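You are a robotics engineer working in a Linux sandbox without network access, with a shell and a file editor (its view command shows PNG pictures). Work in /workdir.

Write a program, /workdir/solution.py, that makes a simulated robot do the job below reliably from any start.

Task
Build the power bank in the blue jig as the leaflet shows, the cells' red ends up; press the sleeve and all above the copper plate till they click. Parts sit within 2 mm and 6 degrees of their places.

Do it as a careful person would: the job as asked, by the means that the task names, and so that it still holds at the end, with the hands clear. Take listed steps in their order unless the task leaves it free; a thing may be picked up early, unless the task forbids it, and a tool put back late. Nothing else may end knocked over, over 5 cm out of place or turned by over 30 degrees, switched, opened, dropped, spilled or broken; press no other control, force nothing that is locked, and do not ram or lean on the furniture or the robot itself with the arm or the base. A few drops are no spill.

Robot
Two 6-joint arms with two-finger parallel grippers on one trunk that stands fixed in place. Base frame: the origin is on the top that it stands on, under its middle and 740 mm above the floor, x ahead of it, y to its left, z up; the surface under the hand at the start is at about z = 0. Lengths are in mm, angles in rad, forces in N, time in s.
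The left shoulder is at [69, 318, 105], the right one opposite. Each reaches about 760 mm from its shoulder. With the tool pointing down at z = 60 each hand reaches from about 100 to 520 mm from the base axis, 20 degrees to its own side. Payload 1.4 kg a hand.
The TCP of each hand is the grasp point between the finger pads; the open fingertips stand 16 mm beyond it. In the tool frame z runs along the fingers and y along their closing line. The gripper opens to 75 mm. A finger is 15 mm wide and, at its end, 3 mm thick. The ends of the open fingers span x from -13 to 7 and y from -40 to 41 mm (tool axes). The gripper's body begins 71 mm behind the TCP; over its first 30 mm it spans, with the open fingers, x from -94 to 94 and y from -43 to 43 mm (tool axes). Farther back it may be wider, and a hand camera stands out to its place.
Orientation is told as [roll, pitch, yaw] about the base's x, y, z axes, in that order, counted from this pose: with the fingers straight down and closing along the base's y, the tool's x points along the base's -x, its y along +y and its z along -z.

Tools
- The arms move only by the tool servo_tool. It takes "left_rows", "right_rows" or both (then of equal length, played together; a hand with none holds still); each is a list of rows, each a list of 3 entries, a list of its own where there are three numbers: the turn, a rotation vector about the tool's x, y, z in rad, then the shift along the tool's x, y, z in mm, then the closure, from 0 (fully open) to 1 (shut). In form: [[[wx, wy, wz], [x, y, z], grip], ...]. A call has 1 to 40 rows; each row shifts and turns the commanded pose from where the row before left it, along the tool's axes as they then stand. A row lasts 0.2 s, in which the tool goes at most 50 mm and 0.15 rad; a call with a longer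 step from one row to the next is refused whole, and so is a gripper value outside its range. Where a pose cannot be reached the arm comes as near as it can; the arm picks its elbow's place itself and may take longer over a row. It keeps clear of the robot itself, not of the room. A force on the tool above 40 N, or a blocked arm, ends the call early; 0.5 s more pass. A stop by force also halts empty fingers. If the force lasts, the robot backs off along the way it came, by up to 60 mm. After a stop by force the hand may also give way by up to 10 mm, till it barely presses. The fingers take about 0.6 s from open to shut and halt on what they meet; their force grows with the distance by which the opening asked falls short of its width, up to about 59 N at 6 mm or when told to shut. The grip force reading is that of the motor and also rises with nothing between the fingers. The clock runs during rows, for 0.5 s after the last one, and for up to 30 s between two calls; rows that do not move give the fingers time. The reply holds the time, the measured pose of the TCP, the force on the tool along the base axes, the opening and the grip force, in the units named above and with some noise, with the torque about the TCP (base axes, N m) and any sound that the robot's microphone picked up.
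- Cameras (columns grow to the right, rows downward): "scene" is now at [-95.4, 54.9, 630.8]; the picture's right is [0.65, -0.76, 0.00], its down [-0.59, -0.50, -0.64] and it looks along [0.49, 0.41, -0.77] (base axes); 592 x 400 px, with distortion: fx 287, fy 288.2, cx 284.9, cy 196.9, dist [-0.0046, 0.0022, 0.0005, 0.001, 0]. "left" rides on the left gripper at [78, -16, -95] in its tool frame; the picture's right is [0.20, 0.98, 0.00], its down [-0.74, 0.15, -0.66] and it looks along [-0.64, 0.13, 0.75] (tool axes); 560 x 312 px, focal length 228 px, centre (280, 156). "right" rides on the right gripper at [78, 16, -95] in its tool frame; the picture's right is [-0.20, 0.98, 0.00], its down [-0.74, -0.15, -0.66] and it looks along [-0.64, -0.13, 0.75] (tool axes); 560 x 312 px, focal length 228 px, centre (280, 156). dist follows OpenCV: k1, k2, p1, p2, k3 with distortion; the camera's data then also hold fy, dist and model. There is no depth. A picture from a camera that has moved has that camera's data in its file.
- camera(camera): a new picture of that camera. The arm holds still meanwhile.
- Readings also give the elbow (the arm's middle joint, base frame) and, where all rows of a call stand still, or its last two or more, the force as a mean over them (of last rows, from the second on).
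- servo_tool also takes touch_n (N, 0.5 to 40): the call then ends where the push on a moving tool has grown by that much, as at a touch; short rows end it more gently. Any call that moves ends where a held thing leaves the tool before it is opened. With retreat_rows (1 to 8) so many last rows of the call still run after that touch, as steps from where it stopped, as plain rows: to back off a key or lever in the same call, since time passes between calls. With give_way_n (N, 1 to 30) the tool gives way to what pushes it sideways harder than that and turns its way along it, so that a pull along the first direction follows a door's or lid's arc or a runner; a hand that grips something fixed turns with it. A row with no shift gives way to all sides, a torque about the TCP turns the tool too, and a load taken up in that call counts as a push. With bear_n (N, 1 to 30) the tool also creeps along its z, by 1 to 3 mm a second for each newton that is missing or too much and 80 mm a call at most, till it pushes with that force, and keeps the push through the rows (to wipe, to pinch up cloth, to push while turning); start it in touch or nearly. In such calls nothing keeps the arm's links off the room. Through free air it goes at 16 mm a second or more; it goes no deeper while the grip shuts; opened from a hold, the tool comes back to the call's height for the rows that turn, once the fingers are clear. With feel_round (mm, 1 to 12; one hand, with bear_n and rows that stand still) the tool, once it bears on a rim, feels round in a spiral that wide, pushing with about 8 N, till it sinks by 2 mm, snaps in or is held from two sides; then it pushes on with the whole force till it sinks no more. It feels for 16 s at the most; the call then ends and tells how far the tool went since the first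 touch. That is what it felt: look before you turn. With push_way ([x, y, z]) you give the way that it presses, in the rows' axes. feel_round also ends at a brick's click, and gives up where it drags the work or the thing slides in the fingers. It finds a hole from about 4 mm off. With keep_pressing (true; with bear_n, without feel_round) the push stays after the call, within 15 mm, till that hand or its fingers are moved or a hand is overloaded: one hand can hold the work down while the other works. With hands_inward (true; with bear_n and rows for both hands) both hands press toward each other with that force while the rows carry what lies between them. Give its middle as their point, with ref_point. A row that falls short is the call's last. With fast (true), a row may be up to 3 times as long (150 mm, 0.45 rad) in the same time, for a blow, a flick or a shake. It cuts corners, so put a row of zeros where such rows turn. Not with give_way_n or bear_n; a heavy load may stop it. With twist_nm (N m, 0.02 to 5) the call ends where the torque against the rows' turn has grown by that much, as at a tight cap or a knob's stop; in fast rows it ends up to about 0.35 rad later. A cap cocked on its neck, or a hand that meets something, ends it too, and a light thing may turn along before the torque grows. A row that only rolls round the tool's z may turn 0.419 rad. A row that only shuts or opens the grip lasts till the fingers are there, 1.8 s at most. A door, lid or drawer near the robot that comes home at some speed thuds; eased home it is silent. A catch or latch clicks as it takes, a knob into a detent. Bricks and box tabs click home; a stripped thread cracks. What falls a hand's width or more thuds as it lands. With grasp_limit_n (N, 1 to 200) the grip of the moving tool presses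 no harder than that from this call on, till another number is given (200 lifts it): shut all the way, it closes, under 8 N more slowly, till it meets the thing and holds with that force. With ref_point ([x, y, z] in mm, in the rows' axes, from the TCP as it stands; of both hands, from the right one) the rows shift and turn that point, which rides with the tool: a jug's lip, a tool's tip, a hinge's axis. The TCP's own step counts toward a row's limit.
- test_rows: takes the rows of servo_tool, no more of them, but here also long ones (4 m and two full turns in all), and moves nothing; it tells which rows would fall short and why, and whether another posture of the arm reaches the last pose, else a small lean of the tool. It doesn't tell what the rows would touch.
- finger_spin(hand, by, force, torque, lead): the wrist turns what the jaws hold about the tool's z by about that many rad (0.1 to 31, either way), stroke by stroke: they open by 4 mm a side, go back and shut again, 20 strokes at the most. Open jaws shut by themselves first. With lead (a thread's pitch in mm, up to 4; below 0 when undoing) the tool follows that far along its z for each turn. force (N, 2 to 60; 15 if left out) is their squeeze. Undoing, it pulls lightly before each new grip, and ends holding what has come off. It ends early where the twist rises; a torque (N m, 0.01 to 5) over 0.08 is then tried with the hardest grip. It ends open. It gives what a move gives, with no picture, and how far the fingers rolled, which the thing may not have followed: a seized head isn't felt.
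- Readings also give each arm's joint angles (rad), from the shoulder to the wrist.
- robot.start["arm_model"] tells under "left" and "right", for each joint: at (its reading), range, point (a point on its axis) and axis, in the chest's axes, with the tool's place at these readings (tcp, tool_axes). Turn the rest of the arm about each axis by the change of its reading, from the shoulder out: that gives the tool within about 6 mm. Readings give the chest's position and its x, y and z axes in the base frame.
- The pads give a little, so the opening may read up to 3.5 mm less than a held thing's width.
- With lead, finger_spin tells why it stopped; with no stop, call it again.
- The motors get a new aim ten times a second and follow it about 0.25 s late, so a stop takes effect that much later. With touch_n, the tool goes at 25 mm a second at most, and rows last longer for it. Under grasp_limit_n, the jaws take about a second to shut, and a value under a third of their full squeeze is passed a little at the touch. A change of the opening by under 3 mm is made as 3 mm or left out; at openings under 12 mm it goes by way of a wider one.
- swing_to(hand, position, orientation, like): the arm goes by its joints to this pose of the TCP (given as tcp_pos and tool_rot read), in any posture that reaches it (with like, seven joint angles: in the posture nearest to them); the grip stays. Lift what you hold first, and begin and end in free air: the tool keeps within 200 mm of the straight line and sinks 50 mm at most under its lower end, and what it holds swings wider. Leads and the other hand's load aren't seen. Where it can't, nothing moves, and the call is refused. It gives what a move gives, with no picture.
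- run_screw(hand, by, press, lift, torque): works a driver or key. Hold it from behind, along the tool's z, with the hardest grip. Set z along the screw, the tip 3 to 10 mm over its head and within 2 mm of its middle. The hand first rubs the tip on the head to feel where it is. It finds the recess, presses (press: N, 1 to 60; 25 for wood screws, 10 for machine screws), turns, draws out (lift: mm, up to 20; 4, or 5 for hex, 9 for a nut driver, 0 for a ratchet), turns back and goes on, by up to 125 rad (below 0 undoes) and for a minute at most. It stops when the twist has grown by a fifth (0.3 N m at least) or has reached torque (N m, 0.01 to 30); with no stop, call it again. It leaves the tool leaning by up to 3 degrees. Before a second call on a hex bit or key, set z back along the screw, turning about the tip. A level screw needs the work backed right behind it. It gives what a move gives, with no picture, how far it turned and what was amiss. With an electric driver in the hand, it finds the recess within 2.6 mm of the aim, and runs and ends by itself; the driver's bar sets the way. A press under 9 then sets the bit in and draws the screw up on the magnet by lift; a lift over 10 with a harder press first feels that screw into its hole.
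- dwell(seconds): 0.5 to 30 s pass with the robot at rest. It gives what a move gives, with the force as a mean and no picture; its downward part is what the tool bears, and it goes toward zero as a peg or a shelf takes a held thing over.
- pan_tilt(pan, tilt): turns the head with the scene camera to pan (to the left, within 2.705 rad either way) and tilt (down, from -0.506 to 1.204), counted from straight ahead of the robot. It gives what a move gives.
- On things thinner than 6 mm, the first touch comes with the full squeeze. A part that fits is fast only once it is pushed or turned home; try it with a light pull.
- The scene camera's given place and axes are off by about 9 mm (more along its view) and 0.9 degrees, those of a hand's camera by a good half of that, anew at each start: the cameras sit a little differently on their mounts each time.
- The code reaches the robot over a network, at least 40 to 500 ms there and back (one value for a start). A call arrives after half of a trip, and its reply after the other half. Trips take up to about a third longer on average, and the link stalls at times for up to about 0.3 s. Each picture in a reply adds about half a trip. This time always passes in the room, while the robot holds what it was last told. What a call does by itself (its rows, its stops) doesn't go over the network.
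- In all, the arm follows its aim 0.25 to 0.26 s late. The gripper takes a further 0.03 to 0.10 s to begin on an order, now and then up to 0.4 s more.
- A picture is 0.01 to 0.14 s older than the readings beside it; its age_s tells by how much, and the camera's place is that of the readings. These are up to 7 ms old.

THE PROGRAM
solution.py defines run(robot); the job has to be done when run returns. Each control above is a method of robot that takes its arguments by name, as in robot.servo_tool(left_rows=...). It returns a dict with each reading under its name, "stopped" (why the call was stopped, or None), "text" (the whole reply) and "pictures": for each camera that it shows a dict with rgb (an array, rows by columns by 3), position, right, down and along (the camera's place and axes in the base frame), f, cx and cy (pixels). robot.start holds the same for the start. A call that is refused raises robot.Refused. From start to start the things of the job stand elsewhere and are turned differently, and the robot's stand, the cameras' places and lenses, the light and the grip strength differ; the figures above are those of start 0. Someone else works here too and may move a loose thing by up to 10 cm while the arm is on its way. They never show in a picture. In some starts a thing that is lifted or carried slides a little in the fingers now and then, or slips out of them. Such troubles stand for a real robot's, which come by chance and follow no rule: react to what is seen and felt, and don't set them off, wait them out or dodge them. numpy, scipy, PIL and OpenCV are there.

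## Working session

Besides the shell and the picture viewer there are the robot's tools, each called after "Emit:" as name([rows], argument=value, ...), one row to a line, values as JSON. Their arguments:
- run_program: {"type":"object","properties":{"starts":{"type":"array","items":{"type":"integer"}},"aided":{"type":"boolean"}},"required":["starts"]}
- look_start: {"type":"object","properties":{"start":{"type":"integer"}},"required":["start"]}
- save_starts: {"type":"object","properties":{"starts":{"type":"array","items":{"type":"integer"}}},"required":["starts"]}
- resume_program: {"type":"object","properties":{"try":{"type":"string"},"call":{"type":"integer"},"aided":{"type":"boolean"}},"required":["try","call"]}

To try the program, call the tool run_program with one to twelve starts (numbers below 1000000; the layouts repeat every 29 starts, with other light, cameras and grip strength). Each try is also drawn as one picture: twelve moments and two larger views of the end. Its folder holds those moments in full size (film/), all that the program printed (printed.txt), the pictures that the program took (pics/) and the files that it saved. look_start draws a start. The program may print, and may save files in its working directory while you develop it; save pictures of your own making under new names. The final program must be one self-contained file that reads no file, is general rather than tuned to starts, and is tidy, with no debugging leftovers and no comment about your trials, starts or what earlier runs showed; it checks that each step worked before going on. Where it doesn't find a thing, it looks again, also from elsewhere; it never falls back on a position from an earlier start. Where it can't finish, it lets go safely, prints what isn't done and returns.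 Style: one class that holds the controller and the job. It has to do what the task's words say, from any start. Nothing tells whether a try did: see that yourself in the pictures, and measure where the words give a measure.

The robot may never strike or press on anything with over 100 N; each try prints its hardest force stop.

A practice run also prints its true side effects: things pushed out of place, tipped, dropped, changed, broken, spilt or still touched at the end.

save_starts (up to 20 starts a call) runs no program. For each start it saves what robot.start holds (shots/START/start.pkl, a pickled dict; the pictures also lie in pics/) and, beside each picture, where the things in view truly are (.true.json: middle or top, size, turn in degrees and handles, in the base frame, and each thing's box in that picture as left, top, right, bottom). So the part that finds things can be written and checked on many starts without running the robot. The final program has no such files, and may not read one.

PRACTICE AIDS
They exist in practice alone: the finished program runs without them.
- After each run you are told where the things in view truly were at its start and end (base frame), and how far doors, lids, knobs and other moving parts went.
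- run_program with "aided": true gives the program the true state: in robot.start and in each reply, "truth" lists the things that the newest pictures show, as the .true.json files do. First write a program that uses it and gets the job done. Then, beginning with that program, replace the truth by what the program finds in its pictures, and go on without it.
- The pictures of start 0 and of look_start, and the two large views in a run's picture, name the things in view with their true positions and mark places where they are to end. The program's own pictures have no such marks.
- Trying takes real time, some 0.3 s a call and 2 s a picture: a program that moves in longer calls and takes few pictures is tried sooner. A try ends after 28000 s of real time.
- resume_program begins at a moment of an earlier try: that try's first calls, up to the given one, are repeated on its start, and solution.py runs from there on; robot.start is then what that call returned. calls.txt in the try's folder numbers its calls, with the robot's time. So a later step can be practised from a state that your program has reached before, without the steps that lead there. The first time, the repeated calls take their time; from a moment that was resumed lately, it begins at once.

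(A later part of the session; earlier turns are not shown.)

```bash
cd /workdir && cat src/00_head.py src/05_shapes.py src/08_class.py
```

```text
"""Builds the power bank in the blue jig, as its leaflet shows.

The arms' readings are some degrees off, so the program first calibrates each arm on
pictures of the jig. From then on it finds every part by fitting a model of its edges
to the hand camera's picture, and guides part and seat together by the same means.
Lengths are in mm, angles in rad, poses are 4 x 4 matrices in the base frame.
"""
import itertools
from types import SimpleNamespace as Record

import cv2
import numpy as np
from scipy.spatial.transform import Rotation

X, Y, Z = np.eye(3)
DOWN = np.diag([-1.0, 1.0, -1.0])
SIDE = {"left": -1, "right": 1}
JOINT_LOW = np.array([-2.583, -1.535, 0.035, -1.535, 0.035, -2.059])
JOINT_HIGH = np.array([3.019, 2.059, 3.054, 1.535, 3.106, 2.059])
LINKS = np.array([[20, 0, 0], [0, 0, 264], [-60, 0, 245], [0, 0, 74], [0, 0, 0], [44, 0, 166.35]])
# An arm's errors: six joint offsets, four joints' sag under the hand, the whole arm's shift,
# the camera's turn and the camera's shift.
ERRORS = 19
ERROR_MEAN = np.r_[np.zeros(6), np.radians([0.12, 0, 0.5, 0.5]), np.zeros(9)]
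ERROR_SPREAD = np.r_[np.radians([1.5, 1.5, 1.5, 3, 2.5, 2.5, 0.1, 0.1, 0.15, 0.25]), 13, 10, 8,
                     np.radians([0.5] * 3), 5, 5, 5]
JOINT_PLAY = np.radians([0.11, 0.08, 0.08, 0.1, 0.1, 0.1])
PARK = np.array([0, -0.45, 1.05, 1.3, 1.57, 0])
CRUISE = 80  # above every loose thing
FRICTION = np.radians(0.2)  # by which a joint trails its command


def turn(vector):
    return cv2.Rodrigues(np.asarray(vector, float))[0]


def turn_of(matrix):
    return Rotation.from_matrix(matrix[:3, :3]).as_rotvec()


def pose(place=(0, 0, 0), axes=np.eye(3)):
    matrix = np.eye(4)
    matrix[:3, :3], matrix[:3, 3] = axes, place
    return matrix


def flat(x, y, z=0.0, yaw=0.0):
    return pose((x, y, z), turn(Z * yaw))


def inverse(matrix):
    return pose(-matrix[:3, :3].T @ matrix[:3, 3], matrix[:3, :3].T)


def carry(matrix, points):
    return np.asarray(points) @ matrix[:3, :3].T + matrix[:3, 3]


def nudge(matrix, twist):
    """Turns a pose about its own origin by twist[:3] and shifts it by twist[3:]."""
    return pose(matrix[:3, 3] + twist[3:], turn(twist[:3]) @ matrix[:3, :3])


def gap(first, second):
    """The twist that nudges the first pose onto the second."""
    return np.r_[turn_of(second[:3, :3] @ first[:3, :3].T), second[:3, 3] - first[:3, 3]]


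def yaw_of(matrix):
    return np.arctan2(matrix[1, 0], matrix[0, 0])


def wrap(angle, period=2 * np.pi):
    return (angle + period / 2) % period - period / 2


def norm(vectors):
    return np.sqrt(np.einsum("...i,...i", vectors, vectors, dtype=float))


def unit(vectors):
    return vectors / (norm(vectors)[..., None] + 1e-12)


def spread(tilt, yaw, across, height):
    """Covariance of a twist, from standard deviations in degrees and mm."""
    return np.diag(np.r_[np.radians([tilt, tilt, yaw]), across, across, height] ** 2)


def block(colour, length, width, low, high, x=0.0, y=0.0, corner=0.0, kind="solid"):
    """One layer of a shape: a rounded rectangle that is solid, a hole or only a mark."""
    return Record(colour=colour, length=length, width=width, low=low, high=high, x=x, y=y,
                  corner=corner, kind=kind)


def disc(colour, diameter, low, high, x=0.0, y=0.0, kind="solid"):
    return block(colour, diameter, diameter, low, high, x, y, diameter / 2, kind)


def mirrored(x, y):
    return sorted({(a * x, b * y) for a in (-1, 1) for b in (-1, 1)})


# Colours as ranges of log(red / green), log(blue / green) and log brightness against the table.
COLOURS = {
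    "blue": ((-0.75, -0.13), (0.10, 0.60), (-1.5, 0.7)),
    "print": ((-0.60, -0.06), (0.04, 0.45), (-1.5, 0.7)),
    "orange": ((0.42, 1.30), (-1.30, -0.33), (-1.5, 0.6)),
    "copper": ((0.31, 1.00), (-0.90, -0.28), (-1.2, 0.6)),
    "green": ((-1.80, -0.22), (-0.65, -0.08), (-1.6, 0.5)),
    "red": ((0.45, 1.80), (-0.25, 0.25), (-2.2, 0.5)),
    "cyan": ((-1.20, -0.20), (-0.02, 0.30), (-0.6, 1.0)),
    "glass": ((-1.10, 0.15), (-0.15, 0.40), (-3.0, 0.1)),
    "black": ((-0.15, 0.22), (-0.22, 0.20), (-3.0, -0.55)),
    "grey": ((-0.05, 0.07), (-0.07, 0.08), (-1.4, 0.6)),
    "white": ((-0.08, 0.15), (-0.18, 0.08), (0.25, 1.5)),
    "steel": ((-0.12, 0.20), (-0.22, 0.12), (-0.8, 1.5)),
    "yellow": ((-0.05, 0.35), (-1.20, -0.25), (-0.6, 1.5)),
    "slate": ((-0.12, 0.10), (-0.12, 0.15), (-2.0, -0.1)),
    "wood": ((0.10, 0.32), (-0.48, -0.18), (-1.0, 0.6)),
    "paper": ((0.0, 0.14), (-0.18, 0.0), (0.15, 1.5)),
    "glint": ((-0.30, 0.20), (-0.60, 0.25), (0.22, 3.0)),
    "finger": ((-0.20, 0.35), (-0.30, 0.20), (-3.0, -0.40)),
}
# The least tint, the sum of the first two, of colours that differ from the mat by little else.
TINTS = {"grey": -0.035, "paper": -0.05, "white": -0.075, "glint": -0.085}
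COLOUR_TABLE = np.array([ranges + ((TINTS.get(name, -9), 9),) for name, ranges in COLOURS.items()], np.float32)
NEUTRAL = ("black", "grey", "white", "glint")
GRID = 4  # cells of a height map to the mm
SPACING = 1.6  # between the samples of an edge
SURE = 0.5  # the proof that settles a thing
LEAFLET_LEAN = 0.52
BLEED = 0.25  # pixels by which blur may swell or shrink an outline
EDGE = 0.07  # the contrast at which an edge counts by half

# A finger's sections from the tip up: z, front x, back x, inner and outer y from the pad's plane.
FINGER = np.array([[16, 7, -4.9, 0, 2.8], [-10.5, 6.9, -28.2, 0.7, 7.6], [-42, 7, -57.3, 3, 20.6],
                   [-60, 7.5, -90, 3.5, 24], [-71, 8, -94, 3.5, 24]])
# Balls that cover the rest of the hand: centre in the tool frame and radius.
PALM = np.array([(x, y, -88, 20) for x in (-74, -42, -10) for y in (-42, -14, 14, 42)]
                + [(78, -14, -95, 19), (78, 14, -95, 19), (40, 0, -110, 22), (0, 0, -120, 25),
                   (-44, 0, -125, 40), (-44, 0, -166, 42)])

# Each shape stands on z = 0 with its length along x.
SHAPES = {
    "jig": [block("blue", 134.5, 78.0, 0, 10.5, corner=5.0)]
    + [block("blue", 16.0, 4.4, 10.5, 13.5, x, y) for x, y in mirrored(47.1, 31.2)]
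    + [block("blue", 4.4, 16.0, 10.5, 13.5, x, y) for x, y in mirrored(53.1, 25.1)]
    + [disc("steel", 5.4, 11.7, 11.7, x, y, "mark") for x, y in mirrored(62.2, 33.2)],
    "bottom cap": [block("orange", 100, 56, 0, 6.0, corner=3.8),
                   block("orange", 90.0, 46.0, 1.8, 6.0, kind="hole")]
    + [block("orange", 2.2, 47.0, 6.0, 10.2, x, y) for x, y in mirrored(46.1, 0)]
    + [block("orange", 28.0, 2.2, 6.0, 10.2, x, y) for x, y in mirrored(31.0, 24.1)],
    "spring plate": [block("white", 89.0, 45.0, 0, 1.0, corner=2)]
    + [disc("steel", 11.0, 1.5, 1.5, x, y, "mark") for x, y in mirrored(10.8, 10.8) + mirrored(32.4, 10.8)],
    "cell frame": [block("black", 89.0, 45.3, 0, 38.0, corner=1.3)]
    + [disc("black", 19.1, 0, 38.0, x, y, "hole") for x, y in mirrored(10.8, 10.8) + mirrored(32.4, 10.8)]
    + [disc("black", 4.8, 38.0, 73, x, y) for x, y in mirrored(21.6, 0)],
    "cell": [disc("green", 17.8, 0, 65), disc("red", 13.7, 65, 65, kind="mark"),
             disc("steel", 8.0, 65, 65, kind="mark")],
    "sleeve": [block("grey", 100, 56, 0, 62.0, corner=3.9), block("grey", 94.4, 50.4, 62.0, 65.0),
               block("grey", 90.5, 46.5, 0, 65.0, kind="hole")],
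    "copper plate": [block("copper", 88.7, 44.7, 0, 1.3, corner=1), block("black", 24.0, 19.9, 1.3, 7.0)]
    + [disc("copper", 5.5, 0, 1.3, x, y, "hole") for x, y in mirrored(21.6, 0)]
    + [disc("steel", 6.9, 1.3, 1.3, x, y, "mark") for x, y in mirrored(32.4, 10.8)]
    + [block("black", 5.4, 20.0, 1.3, 7.0, x, y) for x, y in mirrored(37.8, 0)]
    + [block("black", 2.3, 20.0, 1.3, 9.0, x, y) for x, y in mirrored(42.0, 0)]
    + [block("black", 8.0, 2.3, 1.3, 9.0, x, y) for x, y in mirrored(32.1, 21.5)],
    "board": [block("print", 80, 40, 0, 1.6, corner=2)]
    + [block("steel", size + wall, size + wall, 1.6, 4.0, x, y, kind=kind)
       for size, x, y in ((21.3, -25.1, 0), (14.3, 5.1, 8.1), (11.3, 11.1, -10.0))
       for wall, kind in ((1.7, "solid"), (0, "hole"))]
    + [block("steel", 5.3, 12.8, 1.6, 10.0, 30.7, y) for y in (-8.0, 8.0)],
    "top cap": [block("orange", 100, 56, 0, 25.0, corner=3.8),
                disc("orange", 22.0, 23, 25.0, -25.1, 0, "hole"),
                disc("orange", 14.9, 23, 25.0, 5.1, 8.2, "hole"),
                disc("orange", 11.9, 23, 25.0, 11.1, -9.9, "hole"),
                block("orange", 8.1, 31.2, 23, 25.0, 30.8, 0, kind="hole")],
    "port cover": [block("black", 13.0, 35.0, 5.5, 8.0, corner=3.0), block("black", 7.4, 30.4, 0, 5.5)],
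    "indicator": [disc("black", 20.0, 0, 12.0), disc("cyan", 15.6, 12.0, 12.0, kind="mark"),
                  disc("glass", 11.2, 12.0, 12.0, kind="mark")],
    "torch": [disc("steel", 13.0, 0, 12.0), disc("yellow", 7.0, 12.0, 12.0, kind="mark")],
    "button": [disc("red", 10.0, 0, 14.0)],
    "rack": [block("wood", 180.0, 88.0, 0, 20.0)]
    + [disc("wood", 20.1, 2, 20.0, x, y, "hole") for x, y in mirrored(23.0, 23.0) + mirrored(69.0, 23.0)],
    "tray": [block("wood", 180.0, 220.0, 0, 8.0)],
    "foot": [block("slate", 70.0, 200.0, 0, 3.0, corner=6.0)]
    + [disc("slate", 6.2, 0, 3.0, x, y, "hole") for x, y in mirrored(20, 50) + mirrored(20, 90)],
    "post": [disc("finger", 84, 0, 400)],
}

# The parts in the order of the leaflet.
#   turns: in how many ways round it fits (0: any); level: the height at which it is kept;
#   cues: colour, height and size of the patches that give it away.
PARTS = {
    "bottom cap": Record(turns=2, level=0, cues=[("orange", 4, 75)]),
    "spring plate": Record(turns=2, level=16, cues=[("white", 1, 62)]),
    "cell frame": Record(turns=2, level=0, cues=[("black", 25, 80)]),
    "cell": Record(turns=0, level=0, cues=[("red", 65, 9), ("green", 32, 30)]),
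    "sleeve": Record(turns=2, level=0, cues=[("grey", 35, 85)]),
    "copper plate": Record(turns=2, level=16, cues=[("copper", 1, 50)]),
    "board": Record(turns=1, level=16, cues=[("blue", 2, 45)]),
    "button": Record(turns=0, level=0, cues=[("red", 7, 12)]),
    "torch": Record(turns=0, level=0, cues=[("glint", 12, 10)]),
    "indicator": Record(turns=0, level=0, cues=[("cyan", 12, 9), ("black", 7, 18)]),
    "top cap": Record(turns=1, level=0, cues=[("orange", 18, 80)]),
    "port cover": Record(turns=2, level=16, cues=[("black", 7, 22)]),
}
CELLS = 8
BEARERS = ("jig", "bottom cap", "rack", "tray", "foot")  # on which small parts may lie
class PowerBank:
    """The controller of both arms and the job that they do."""

    def __init__(self, robot):
        self.robot = robot
        self.chance = np.random.default_rng(0)
        self.models = {name: self.model_of(layers) for name, layers in SHAPES.items()}
        self.skin = self.finger_points()
        self.arms = {name: Record(name=name, base=np.array([60.0, -300 * side, 0]), errors=ERROR_MEAN.copy(),
                                  slot=ERRORS * (side > 0), sag=np.zeros(6), slack=np.zeros(6),
                                  grip=0.0, held=None, last=None, studied=False)
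                     for name, side in SIDE.items()}
        self.casts, self.views, self.sightings, self.things, self.walls = {}, [], [], [], []
        self.count, self.jig, self.doubt = 0, None, np.diag(np.tile(ERROR_SPREAD, 2) ** 2)
        self.busy, self.table, self.interest = None, np.zeros((0, 3)), np.zeros(0)
        self.read(robot.start)
        for name, arm in self.arms.items():
            arm.goal, arm.trust = arm.joints, 1.0
            arm.mount = inverse(arm.told) @ self.view_of(name, robot.start["pictures"][name]).told
```

```bash
cd /workdir && cat src/10_arms.py src/20_vision.py
```

```text
    # ------------------------------------------------------------------ arms

    @staticmethod
    def chain(arm, joints):
        """Where an arm's joints are, their axes, and the pose of its tool."""
        side = SIDE[arm.name]
        place, axes, points, ways = np.array([60.0, -300 * side, 105]), np.eye(3), [], []
        for angle, axis, link in zip(joints - (0, 0, 0, 0, np.pi / 2, 0),
                                     (side * Z, Y, Y, Y, side * X, side * Z), LINKS):
            points.append(place)
            ways.append(axes @ axis)
            axes = axes @ turn(axis * angle)
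            place = place + axes @ link
        return np.array(points), np.array(ways), pose(place, axes)

    @staticmethod
    def joints_for(arm, tool):
        """The joint angles that put an ideal arm's tool at a pose; None if it is too far."""
        side = SIDE[arm.name]
        wrist = tool[:3, 3] - tool[:3, :3] @ LINKS[5] - (60, -300 * side, 105)
        heading = np.arctan2(wrist[1], wrist[0])
        axes = turn(-Z * heading) @ tool[:3, :3]
        pitch = np.arctan2(axes[0, 2], axes[2, 2]) % (2 * np.pi)
        out, up = norm(wrist[:2]) - 20 - 74 * np.sin(pitch), wrist[2] - 74 * np.cos(pitch)
        upper, fore = norm(LINKS[1:3])
        cosine = (out ** 2 + up ** 2 - upper ** 2 - fore ** 2) / (2 * upper * fore)
        if abs(cosine) > 1:
            return None
        bend = np.arccos(cosine)
        shoulder = np.arctan2(out, up) - np.arctan2(fore * np.sin(bend), upper + fore * cosine)
        elbow = bend + np.arctan2(60, 245)
        return np.array([side * heading, shoulder, elbow, pitch - shoulder - elbow,
                         np.pi / 2 - side * np.arcsin(axes[1, 2]), side * np.arctan2(axes[1, 0], axes[1, 1])])

    def loads(self, arm, joints):
        """The levers, in dm, with which the hand's weight pulls on the second to fifth joint."""
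        points, ways, tool = self.chain(arm, joints)
        return (np.cross(carry(tool, (-19, 0, -100)) - points, -Z) * ways).sum(1)[1:5] / 100

    def errors_at(self, arm, joints):
        return arm.errors[:6] + np.r_[0, arm.errors[6:10] * self.loads(arm, joints), 0]

    def true_chain(self, arm, joints):
        """The joints' places and axes and the tool's pose as they truly are at these readings."""
        points, ways, tool = self.chain(arm, joints + self.errors_at(arm, joints))
        return points + arm.errors[10:13], ways, pose(arm.errors[10:13]) @ tool

    def tool_at(self, arm, joints):
        return self.true_chain(arm, joints)[2]

    def reach(self, arm, tool, margin=0.05):
        """The readings at which the tool truly has this pose; None beyond the joints' range."""
        true = self.joints_for(arm, pose(-arm.errors[10:13]) @ tool)
        if true is None or (true < JOINT_LOW).any() or (true > JOINT_HIGH).any():
            return None
        joints = true - self.errors_at(arm, true - arm.errors[:6])
        return joints if min((joints - JOINT_LOW).min(), (JOINT_HIGH - joints).min()) > margin else None

    @staticmethod
    def mount_of(arm):
        return nudge(arm.mount, arm.errors[13:])

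    def place_view(self, view):
        """Gives a hand camera's view its pose by what is now known of the arm's errors."""
        arm = self.arms[view.camera]
        view.tool = self.tool_at(arm, view.joints)
        view.pose = view.tool @ self.mount_of(arm)

    def levers(self, arm, joints, origin):
        """The twist about an origin that each of the arm's errors gives to what its camera sees."""
        points, ways, tool = self.true_chain(arm, joints)
        by_joint = np.c_[ways, np.cross(ways, origin - points)]
        axes, eye = tool[:3, :3].T, carry(tool, self.mount_of(arm)[:3, 3])
        return np.vstack([by_joint, by_joint[1:5] * self.loads(arm, joints)[:, None], np.eye(6)[3:],
                          np.c_[axes, np.cross(axes, origin - eye)], np.c_[np.zeros((3, 3)), axes]]).T

    def play_in(self, arm, joints, origin):
        """The covariance of what no calibration explains, as a twist about an origin."""
        levers = self.levers(arm, joints, origin)[:, :6] * JOINT_PLAY
        return levers @ levers.T + spread(0.1, 0.1, 0.3, 0.3)

    def doubt_in(self, view, thing):
        """The covariance of the twist from where a view should show a thing to where it does."""
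        arm, origin = self.arms[view.camera], thing.pose[:3, 3]
        slopes, columns = self.levers(arm, view.joints, origin), arm.slot + np.arange(ERRORS)
        if thing.slot:
            slopes, columns = np.c_[slopes, -np.eye(6)[:, 2:]], np.r_[columns, thing.slot + np.arange(4)]
        own = spread(thing.wobble, 0.3, 0.3, 0.1) if thing.slot or thing.free < 1 else spread(thing.wobble, 5 + 4 * thing.wobble, 10 if thing.built else 2.5, thing.loft)
        return slopes @ self.doubt[np.ix_(columns, columns)] @ slopes.T + self.play_in(arm, view.joints, origin) + own

    def note(self, view, thing, found):
        """Keeps a fit of a thing at rest, or with None of the fingers, for the calibration."""
        doubt = np.linalg.inv(found.weight + np.linalg.inv(spread(30, 100, 100, 100)))
        doubt += spread(max(thing.wobble, 0.2), 0.2, 0.2, 0.2) if thing else spread(0.3, 0.3, 0.3, 0.5)
        if not view.seen:
            self.sightings.append(Record(arm=self.arms[view.camera], joints=view.joints, seen=view.seen))
        view.seen.append(Record(thing=thing, local=inverse(view.pose) @ found.pose, weight=np.linalg.inv(doubt),
                                trust=1.0))

    def equations(self, sighting):
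        """One picture's share of the normal equations, with the arm's play in it taken out."""
        arm = sighting.arm
        tool = self.tool_at(arm, sighting.joints)
        camera, levers = tool @ self.mount_of(arm), self.levers(arm, sighting.joints, tool[:3, 3])
        count = len(sighting.seen)
        slopes, misses = np.zeros((count, 6, 6 + ERRORS + 4 * count)), np.zeros((count, 6))
        columns = list(arm.slot + np.arange(ERRORS))
        for index, seen in enumerate(sighting.seen):
            place, shift = camera @ seen.local, np.eye(6)
            shift[3:, :3] = np.cross(place[:3, 3] - tool[:3, 3], np.eye(3))
            if seen.thing:
                slopes[index, :, :6 + ERRORS] = np.c_[shift, shift @ levers]
                slopes[index, 2:, 6 + ERRORS + 4 * index:][:, :4] = -np.eye(4)
            else:
                slopes[index, :, ERRORS:6 + ERRORS] = shift @ levers[:, -6:]
            misses[index] = gap(place, seen.thing.pose if seen.thing else tool)
            columns += list((seen.thing.slot if seen.thing else 0) + np.arange(4))
        weights = np.array([seen.weight for seen in sighting.seen])
        weighed = slopes.transpose(0, 2, 1) @ weights * np.array([seen.trust for seen in sighting.seen])[:, None, None]
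        normal, pull = (weighed @ slopes).sum(0), (weighed @ misses[..., None]).sum(0)[:, 0]
        play = np.linalg.inv(normal[:6, :6] + np.linalg.inv(self.play_in(arm, sighting.joints, tool[:3, 3])))
        for seen, rest, weight in zip(sighting.seen, misses - slopes[..., :6] @ play @ pull[:6], weights):
            seen.misfit = rest @ weight @ rest
        return (np.array(columns), normal[6:, 6:] - normal[6:, :6] @ play @ normal[:6, 6:],
                pull[6:] - normal[6:, :6] @ play @ pull[:6])

    def calibrate(self, rounds=2):
        """Finds the arms' errors and the things' places that best explain all sightings."""
        for sighting in self.sightings:
            sighting.seen[:] = [seen for seen in sighting.seen if not seen.thing or seen.thing.proof >= 0]
        self.sightings = [sighting for sighting in self.sightings if sighting.seen]
        all_seen = [seen for sighting in self.sightings for seen in sighting.seen]
        things = list({seen.thing.number: seen.thing for seen in all_seen if seen.thing}.values())
        for thing in self.things:
            thing.slot = None
        for index, thing in enumerate(things):
            thing.slot = 2 * ERRORS + 4 * index
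        prior = np.r_[ERROR_SPREAD, ERROR_SPREAD, np.ravel([(thing.free / 100, thing.free, thing.free, thing.loft) for thing in things])] ** -2.0
        for number in range(rounds):
            normal = np.diag(prior)
            pull = prior * np.r_[np.ravel([ERROR_MEAN - arm.errors for arm in self.arms.values()]),
                                 np.ravel([(0, 0, 0, thing.level - thing.pose[2, 3]) for thing in things])]
            for columns, own_normal, own_pull in map(self.equations, self.sightings):
                np.add.at(normal, np.ix_(columns, columns), own_normal)
                np.add.at(pull, columns, own_pull)
            self.doubt = np.linalg.inv(normal)
            step = self.doubt @ pull
            for arm in self.arms.values():
                arm.errors = arm.errors + step[arm.slot:][:ERRORS]
            for thing in things:
                thing.pose = nudge(thing.pose, np.r_[0, 0, step[thing.slot:][:4]])
            for seen in all_seen if number else []:
                seen.trust = 1 / (1 + seen.misfit / 15)
    # ------------------------------------------------------------------ models

    @staticmethod
    def rim_of(layer):
        """The corners of a layer's outline, counter-clockwise."""
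        radius = min(layer.corner, layer.length / 2, layer.width / 2)
        half = np.array([layer.length, layer.width]) / 2 - radius
        steps = int(np.clip(radius * 2, 4, 12)) if radius else 0
        points = []
        for quarter, signs in enumerate(((1, 1), (-1, 1), (-1, -1), (1, -1))):
            angles = (quarter + np.linspace(0, 1, steps + 1)) * np.pi / 2
            points += list(half * signs + radius * np.c_[np.cos(angles), np.sin(angles)])
        points = np.array(points) + (layer.x, layer.y)
        return points[norm(points - np.roll(points, 1, 0)) > 1e-6]

    def model_of(self, layers):
        """A shape's height map, for sight lines and clearances, and samples of its edges."""
        half = np.max([[abs(k.x) + k.length / 2, abs(k.y) + k.width / 2] for k in layers], 0) + 1
        heights = np.full(np.ceil(half[::-1] * 2 * GRID).astype(int), -1.0, np.float32)
        paints, rims, posts = np.full(heights.shape, 99, np.uint8), [], []
        for index, layer in enumerate(layers):
            points = self.rim_of(layer)
            polygon, colour = [np.int32(((points + half) * GRID - 0.5) * 16)], list(COLOURS).index(layer.colour)
            level = layer.high if layer.kind != "hole" else layer.low or -1
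            if layer.kind != "mark" and level > heights[int((layer.y + half[1]) * GRID), int((layer.x + half[0]) * GRID)] or layer.kind == "hole":
                cv2.fillPoly(heights, polygon, level, shift=4)
            cv2.fillPoly(paints, polygon, 99 if layer.kind == "hole" and layer.length < 60 or level < 0 else colour, shift=4)
            sides = np.roll(points, -1, 0) - points
            normals = unit(sides[:, ::-1] * (1, -1)) * (-1 if layer.kind == "hole" else 1)
            along = np.r_[0, np.cumsum(norm(sides))]
            count = int(max(12, along[-1] / SPACING))
            marks = (np.arange(count) + 0.5) * along[-1] / count
            side = np.searchsorted(along, marks) - 1
            places = points[side] + unit(sides[side]) * (marks - along[side])[:, None]
            outline = layer.kind != "hole" and (index == 0 or layer.colour != layers[0].colour)
            outline = outline and layer.colour not in ("steel", "wood")
            tags = [layer.low, layer.high, colour, outline, index]
            rims.append(np.c_[places, normals[side], np.tile(tags, (count, 1))])
            if layer.kind == "solid" and layer.high - layer.low > 3:
                posts.append(np.c_[points, normals, np.tile(tags, (len(points), 1)),
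                                   np.roll(normals, 1, 0)])
        top, spots = max(k.high for k in layers), []
        for colour in np.setdiff1d(paints, 99):
            cells = np.argwhere(cv2.erode(np.uint8(paints == colour), np.ones((11, 11))))
            cells = cells[self.chance.permutation(len(cells))[:len(cells) // 400 + 16]]
            spots.append(np.c_[(cells[:, ::-1] + 0.5) / GRID - half, heights[tuple(cells.T)], np.full(len(cells), colour)])
        return Record(half=half, top=top, heights=heights, inner=cv2.erode(heights, np.ones((4, 4))),
                      rims=np.vstack(rims), posts=np.vstack(posts or [np.zeros((0, 11))]),
                      spots=np.vstack(spots), radius=norm(half - 1), fair=0.2 + 0.9 / norm(half - 1), boxes=self.boxes_of(layers), skin=self.skin_of(layers[0], top))

    def skin_of(self, layer, top):
        """Points on the hull of a shape, for its clearance while it is carried."""
        corners = self.rim_of(layer)
        sides = zip(corners, np.roll(corners, -1, 0))
        rim = np.vstack([np.linspace(a, b, int(norm(b - a) / 8) + 1, endpoint=False) for a, b in sides])
        rim = rim[::2] if layer.length < 30 else rim
        return np.vstack([np.c_[rim, np.full(len(rim), z)] for z in np.linspace(layer.low, top, int(top / 25) + 2)])

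    @staticmethod
    def height_at(model, heights, points):
        cells = ((points[..., :2] + model.half) * GRID).astype(int)
        return heights[np.clip(cells[..., 1], 0, heights.shape[0] - 1),
                       np.clip(cells[..., 0], 0, heights.shape[1] - 1)]

    def hides(self, name, place, eye, points):
        """Which of the points the shape hides from the eye."""
        model, back = self.models[name], inverse(place)
        start = carry(back, points)
        ray = unit(carry(back, eye) - start) + 1e-9
        limits = (np.array([np.r_[-model.half, 0], np.r_[model.half, model.top]])[:, None] - start) / ray
        near = np.maximum(limits.min(0).max(1), 1.0)
        far = np.minimum(limits.max(0).min(1), norm(eye - points))
        hidden = far > near
        if hidden.any():
            near, far = near[hidden, None], far[hidden, None]
            steps = near + (far - near) * np.linspace(0, 1, int((far - near).max() / 1.2) + 2)
            path = start[hidden, None] + steps[..., None] * ray[hidden, None]
            below = path[..., 2] < self.height_at(model, model.inner, path) - 0.2
            hidden[hidden] = (below & (path[..., 2] > 0.2)).any(1)
        return hidden

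    @staticmethod
    def finger_corners(opening):
        """The corners of both fingers' sections: front inner, front outer, back outer, back inner."""
        corners = FINGER[:, [[1, 3, 0], [1, 4, 0], [2, 4, 0], [2, 3, 0]]] + Y * opening / 2
        return np.array([corners, corners * (1, -1, 1)])

    def finger_edges(self, opening):
        """Edge rows of the open fingers' outline, in the tool frame."""
        rows = []
        for corners in self.finger_corners(opening):
            line = corners[[2, 1, 0, 0, 0, 1, 2], [1, 1, 1, 0, 3, 3, 3]]
            for first, second, count in zip(line, line[1:], (10, 14, 3, 6, 14, 8)):
                points = first + (np.arange(count)[:, None] + 0.5) / count * (second - first)
< truncated lines 248-280 >
...:4] - post[9:11], 0]
            inward -= unit(np.r_[eye[:2] - post[:2], 0]) * (inward[:2] @ unit(eye[:2] - post[:2]))
            levels = post[4] + (post[5] - post[4]) * (np.arange(count) + 0.5) / count
            rows.append(np.c_[np.tile(post[:2], (count, 1)), levels,
                              np.tile(np.r_[Z, inward, post[6:9]], (count, 1))])
        return np.vstack(rows)

    # ------------------------------------------------------------------ pictures

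    def view_of(self, camera, picture):
        rgb, f = np.asarray(picture["rgb"]), picture["f"]
        centre = np.array([picture["cx"], picture["cy"]]) - 0.5
        if "dist" in picture:
            lens = np.array([[f, 0, centre[0]], [0, picture["fy"], centre[1]], [0, 0, 1]])
            even = np.array([[f, 0, centre[0]], [0, f, centre[1]], [0, 0, 1]])
            rgb = cv2.undistort(rgb, lens, np.array(picture["dist"], float), None, even)
        image = cv2.GaussianBlur(rgb.astype(np.float32), (0, 0), 0.5)
        logs = np.log(cv2.GaussianBlur(image, (0, 0), 0.5) + 10)
        tones = np.dstack([logs[..., 0] - logs[..., 1], logs[..., 2] - logs[..., 1], logs.mean(2)])
        sample = tones[::3, ::3].reshape(-1, 3)
        casts = self.casts.setdefault(camera, [])
        wood = np.array([0.16, -0.29, 4.75])
        for _ in range(4):
            near = sample[(norm(sample[:, :2] - wood[:2]) < 0.11) & (sample[:, 2] > 3.9)]
            wood = np.median(near, 0) if len(near) > 300 else wood
        casts.append(wood)
        tones -= np.median(casts, 0) - (0.16, -0.29, 0)
        tones = np.dstack([tones, cv2.GaussianBlur(tones[..., 0] + tones[..., 1], (0, 0), 1.0)])
        left, _, right = np.linalg.svd(np.c_[picture["right"], picture["down"], picture["along"]])
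        told = pose(picture["position"], left @ right)
        return Record(camera=camera, image=image, tones=tones, f=f, centre=centre, told=told,
                      pose=told, free=np.ones(rgb.shape[:2], np.uint8), maps={}, seen=[], denied=[])

    def mask_fingers(self, view):
        view.free[:] = 1
        rail = np.array(list(itertools.product((-30, 12), (-62, 62), (-60, -70))))
        pieces = [corners[k:k + 2].reshape(-1, 3) for corners in self.finger_corners(view.opening)
                  for k in range(len(FINGER) - 2)]
        for piece in pieces + [rail]:
            cv2.fillConvexPoly(view.free, cv2.convexHull(np.int32(
                np.rint(self.project(view, carry(view.tool, piece))))), 0)
        view.free = cv2.erode(view.free, np.ones((7, 7)))

    @staticmethod
    def project(view, points):
        local = (points - view.pose[:3, 3]) @ view.pose[:3, :3]
        return view.centre + view.f * local[..., :2] / np.maximum(local[..., 2:], 5)

    @staticmethod
    def unproject(view, pixel, height):
        ray = view.pose[:3, :3] @ np.r_[(np.asarray(pixel) - view.centre) / view.f, 1]
        return view.pose[:3, 3] + ray * (height - view.pose[2, 3]) / min(ray[2], -0.02)

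    @staticmethod
    def lookup(image, pixels, *first):
        cells = np.rint(pixels).astype(int)
        return image[(*first, np.clip(cells[..., 1], 0, image.shape[len(first)] - 1),
                      np.clip(cells[..., 0], 0, image.shape[len(first) + 1] - 1))]

    @staticmethod
    def likeness(tones, colour):
        """How well tones match a colour (a name or an array of indices), from 0 to 1."""
        ranges = COLOUR_TABLE[list(COLOURS).index(colour) if isinstance(colour, str) else colour]
        like = 1
        for index, soft in enumerate((0.08, 0.08, 0.25, 0.05)):
            tone, low, high = tones[..., index], ranges[..., index, 0], ranges[..., index, 1]
            like = np.minimum(like, 1 - np.maximum(low - tone, tone - high) / soft)
        return np.maximum(like, 0)

    def colour_map(self, view, colour):
        if colour not in view.maps:
            tones = view.tones
            if colour == "glint":
                light = np.uint8(np.clip(tones[::2, ::2, 2] * 80 + 128, 0, 255))
                round_about = cv2.resize(cv2.medianBlur(light, 21), view.free.shape[::-1]) / 80 - 1.6
                tones = tones - round_about[..., None] * (0, 0, 1, 0)
            view.maps[colour] = np.float32(self.likeness(tones, colour))
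        return view.maps[colour]

    @staticmethod
    def edge_maps(view):
        """Edge strength in eight directions, widened by a pixel."""
        if "edges" not in view.maps:
            across, down = (cv2.Sobel(view.image, -1, *order) / 8 for order in ((1, 0), (0, 1)))
            light, maps = view.image.mean(2) + 30, []
            for angle in np.arange(8) * np.pi / 8:
                normal = norm(across * np.cos(angle) + down * np.sin(angle))
                tangent = norm(down * np.cos(angle) - across * np.sin(angle))
                strength = np.float32(np.maximum(normal - tangent, 0) / light) ** 2
                strength = cv2.dilate(strength / (strength + EDGE ** 2), np.ones((3, 3)))
                maps.append(cv2.GaussianBlur(strength, (0, 0), 0.7))
            view.maps["edges"] = np.array(maps)
        return view.maps["edges"]

    def before(self, view, parts, place, others, reach):
        """Those of the other shapes that may hide some of a group from a view."""
        def ball(name, where):
            model = self.models[name]
            return carry(where, Z * model.top / 2) - view.pose[:3, 3], np.hypot(model.radius, model.top / 2)

        def hiding(ray, radius, target, size):
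            along = np.clip(ray @ target / (target @ target), 0, 1)
            return norm(ray - along * target) < radius + along * (size + reach)

        targets = [ball(name, place @ offset) for name, offset in parts]
        return [other for other in others if any(hiding(*ball(*other), *target) for target in targets)]

    def seen_edges(self, view, parts, place, others=()):
        """The edge samples of a rigid group that the view shows, with their pixels and normals."""
        placed = [(name, place @ offset) for name, offset in parts]
        rows = np.vstack([self.edges_of(name, where, view) for name, where in placed])
        total = len(rows)
        for name, where in placed + list(others):
            if name in self.models:
                rows = rows[~self.hides(name, where, view.pose[:3, 3], rows[:, :3])]
                total = len(rows) if any(where is own for _, own in placed) else total
        pixels = self.project(view, rows[:, :3])
        along = self.project(view, rows[:, :3] + 0.1 * rows[:, 3:6]) - pixels
        normals = unit(along[:, ::-1] * (1, -1))
        inward = ((self.project(view, rows[:, :3] + 0.1 * rows[:, 6:9]) - pixels) * normals).sum(1)
        normals[inward > 0] *= -1
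        shown = ((pixels > 2) & (pixels < np.array(view.free.shape[::-1]) - 3)).all(1)
        shown &= self.lookup(view.free, pixels) > 0
        return Record(rows=rows[shown], pixels=pixels[shown], normals=normals[shown],
                      share=shown.sum() / max(total, 1))

    def edge_offers(self, view, seen, reach):
        """Offsets along each sample's normal at which the picture has an edge, and their merit."""
        steps = np.arange(-reach - 2, reach + 2.1, 0.5)
        path = np.float32(seen.pixels[:, None] + steps[:, None] * seen.normals[:, None])
        tangent = np.float32(seen.normals[:, None, ::-1] * (1, -1))
        profile = sum(cv2.remap(view.image, path + shift * tangent, None, cv2.INTER_LINEAR,
                                borderMode=cv2.BORDER_REPLICATE) for shift in (-1, 0, 1)) / 3
        slope = norm(profile[:, 2:] - profile[:, :-2])
        before, peak, after = slope[:, 2:-4], slope[:, 3:-3], slope[:, 4:-2]
        offsets = steps[4:-4] + 0.25 * (before - after) / np.minimum(before - 2 * peak + after, -1e-6)
        strength = (peak / (profile[:, 4:-4].mean(2) + 30)) ** 2
        tones = cv2.remap(view.tones, path, None, cv2.INTER_LINEAR, borderMode=cv2.BORDER_REPLICATE)
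        like = self.likeness(tones, seen.rows[:, 9].astype(int)[:, None])
        inside = np.maximum(like[:, :-8], like[:, 1:-7])
        merit = strength / (strength + EDGE ** 2) * (0.1 + 0.9 * inside)
        merit *= np.where(seen.rows[:, 10:11] > 0, 1 - 0.6 * like[:, 8:], 0.7)
        return offsets, merit * ((peak > before) & (peak >= after))

    @staticmethod
    def slopes(view, seen, origin):
        """How far each sample moves along its normal, in pixels, for a twist about the origin."""
        local = (seen.rows[:, :3] - view.pose[:3, 3]) @ view.pose[:3, :3]
        push = np.c_[seen.normals, -(seen.normals * local[:, :2]).sum(1) / local[:, 2]]
        push = (push * view.f / local[:, 2:]) @ view.pose[:3, :3].T
        return np.c_[np.cross(seen.rows[:, :3] - origin, push), push]

    def fit(self, view, parts, start, doubt, others=(), first=None, widths=(2.0, 1.0, 0.6)):
        """Fits a rigid group's edges to the view, from a pose with the covariance `doubt`."""
        place = start if first is None else first
        prior = np.diag(np.r_[np.zeros(6), BLEED ** -2])
        prior[:6, :6] = np.linalg.inv(doubt)
        found = Record(pose=place, doubt=doubt, weight=np.zeros((6, 6)), score=0.0, share=0.0, count=0)
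        for width in widths:
            seen = self.seen_edges(view, parts, place, others)
            if len(seen.rows) < 6:
                return found
            offsets, merit = self.edge_offers(view, seen, np.ceil(2 * width + 1))
            slopes, shift = np.c_[self.slopes(view, seen, place[:3, 3]), seen.rows[:, 10]], np.zeros(7)
            noise = 0.35 ** 2 * max(1.0, len(slopes) / 30)
            for _ in range(4):
                pull = merit * np.exp(-0.5 * ((offsets - (slopes @ shift)[:, None]) / width) ** 2)
                best = np.arange(len(pull)), pull.argmax(1)
                weight = slopes.T * pull[best] @ slopes / noise
                shift = np.linalg.solve(weight + prior, slopes.T @ (pull[best] * offsets[best]) / noise
                                        + prior[:, :6] @ gap(place, start))
            place = nudge(place, shift[:6])
        weight = weight[:6, :6] - np.outer(weight[6, :6], weight[6, :6]) / (weight[6, 6] + prior[6, 6])
        return Record(pose=place, doubt=np.linalg.inv(weight + prior[:6, :6]), weight=weight, share=seen.share,
                      score=pull[best].sum() / np.where(seen.rows[:, 10] > 0, 1, 0.7).sum(),
                      count=len(slopes), seen=seen, pull=pull[best], miss=offsets[best] - slopes @ shift)

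    def search(self, view, parts, start, reach, swing, others=(), axes=np.eye(3)):
        """The best few poses, with their scores, within `reach` along two axes and `swing` round the third."""
        step = 2.4 * norm(start[:3, 3] - view.pose[:3, 3]) / view.f
        radius = max(self.models[name].radius if name in self.models else 50 for name, _ in parts)
        line = np.arange(-np.ceil(reach / step), np.ceil(reach / step) + 1) * step
        shifts = np.array(list(itertools.product(line, line))) @ axes[:, :2].T
        count = int(np.ceil(swing * radius / (1.5 * step)))
        edges, found = self.edge_maps(view), []
        for angle in np.linspace(-swing, swing, 2 * count + 1):
            place = nudge(start, np.r_[axes[:, 2] * angle, 0, 0, 0])
            seen = self.seen_edges(view, parts, place, others)
            if len(seen.rows) < 6:
                continue
            some = np.unique(np.linspace(0, len(seen.rows) - 1, 130).astype(int))
            rows, normals = seen.rows[some], seen.normals[some]
            pixels = self.project(view, rows[:, :3] + shifts[:, None])
            way = np.rint(np.arctan2(normals[:, 1], normals[:, 0]) * 8 / np.pi).astype(int) % 8
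            merit = self.lookup(edges, pixels, way)
            for index in np.unique(rows[:, 9]).astype(int):
                own, like = rows[:, 9] == index, self.colour_map(view, list(COLOURS)[index])
                inside, outside = (self.lookup(like, pixels[:, own] + k * normals[own]) for k in (-2.0, 2.5))
                merit[:, own] *= (0.1 + 0.9 * inside) * np.where(rows[own, 10] > 0, 1 - 0.6 * outside, 0.7)
            scores = np.where(self.lookup(view.free, pixels) > 0, merit, 0.2).mean(1)
            found += [(scores[k], nudge(place, np.r_[0, 0, 0, shifts[k]])) for k in np.argsort(-scores)[:6]]
        best = []
        for score, place in sorted(found, key=lambda entry: -entry[0]):
            apart = (gap(place, other) * np.r_[[radius] * 3, 1, 1, 1] for _, other in best)
            if all(norm(twist) > 2.5 * step for twist in apart):
                best.append((score, place))
                if len(best) == 3:
                    break
        return best

    def fill(self, view, name, place, others=()):
        """How well the faces of a shape show their colours, from 0 to 1."""
        model, eye = self.models[name], carry(inverse(place), view.pose[:3, 3])
        scale = view.f / norm(eye)
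        walls = model.rims[(model.rims[:, 8] == 0) & (model.rims[:, 6] != list(COLOURS).index("steel"))][::1 + int(model.radius / 20)]
        facing = (unit(eye - np.c_[walls[:, :2], walls[:, 5]])[:, :2] * walls[:, 2:4]).sum(1)
        walls = walls[(facing > 0.3) & (facing * (walls[:, 5] - walls[:, 4]) * scale > 4)]
        spots = np.vstack([np.c_[walls[:, :2], walls[:, 4:6] @ (1 - k, k), walls[:, 6]] for k in (0.4, 0.7)]
                          + [model.spots] * int(unit(eye - Z * model.top)[2] > 0.3))
        points = carry(place, spots[:, :3])
        pixels = self.project(view, points)
        shown = (self.lookup(view.free, pixels) > 0) & ((pixels > 0) & (pixels < view.free.shape[::-1])).all(1)
        for other, where in [(name, place)] + list(others):
            shown[shown] = ~self.hides(other, where, view.pose[:3, 3], points[shown])
        colours = spots[shown, 3].astype(int)
        like = self.likeness(self.lookup(view.tones, pixels[shown]), colours)
        each = [like[colours == colour].mean() for colour in np.unique(colours) if (colours == colour).sum() > 5]
        return like.mean() * (0.4 + 0.6 * min(1.0, min(each) / 0.5)) if each else 0.8

    def grade(self, view, parts, found, others=()):
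        """Gives a fit its quality, from its edges and from the colours of its first part."""
        found.fill = self.fill(view, parts[0][0], found.pose @ parts[0][1], others)
        found.quality = found.score * found.fill ** 1.5 * min(1.0, found.count / 15)
        return found

    def locate(self, view, parts, start, doubt, reach, swing, others=()):
        """Searches round a pose and fits the most promising places; gives the best fit."""
        others = self.before(view, parts, start, others, reach)
        fits = [self.grade(view, parts, self.fit(view, parts, start, doubt, others, first), others)
                for _, first in self.search(view, parts, start, reach, swing, others) or [(0, start)]]
        return max(fits, key=lambda found: found.quality)
```

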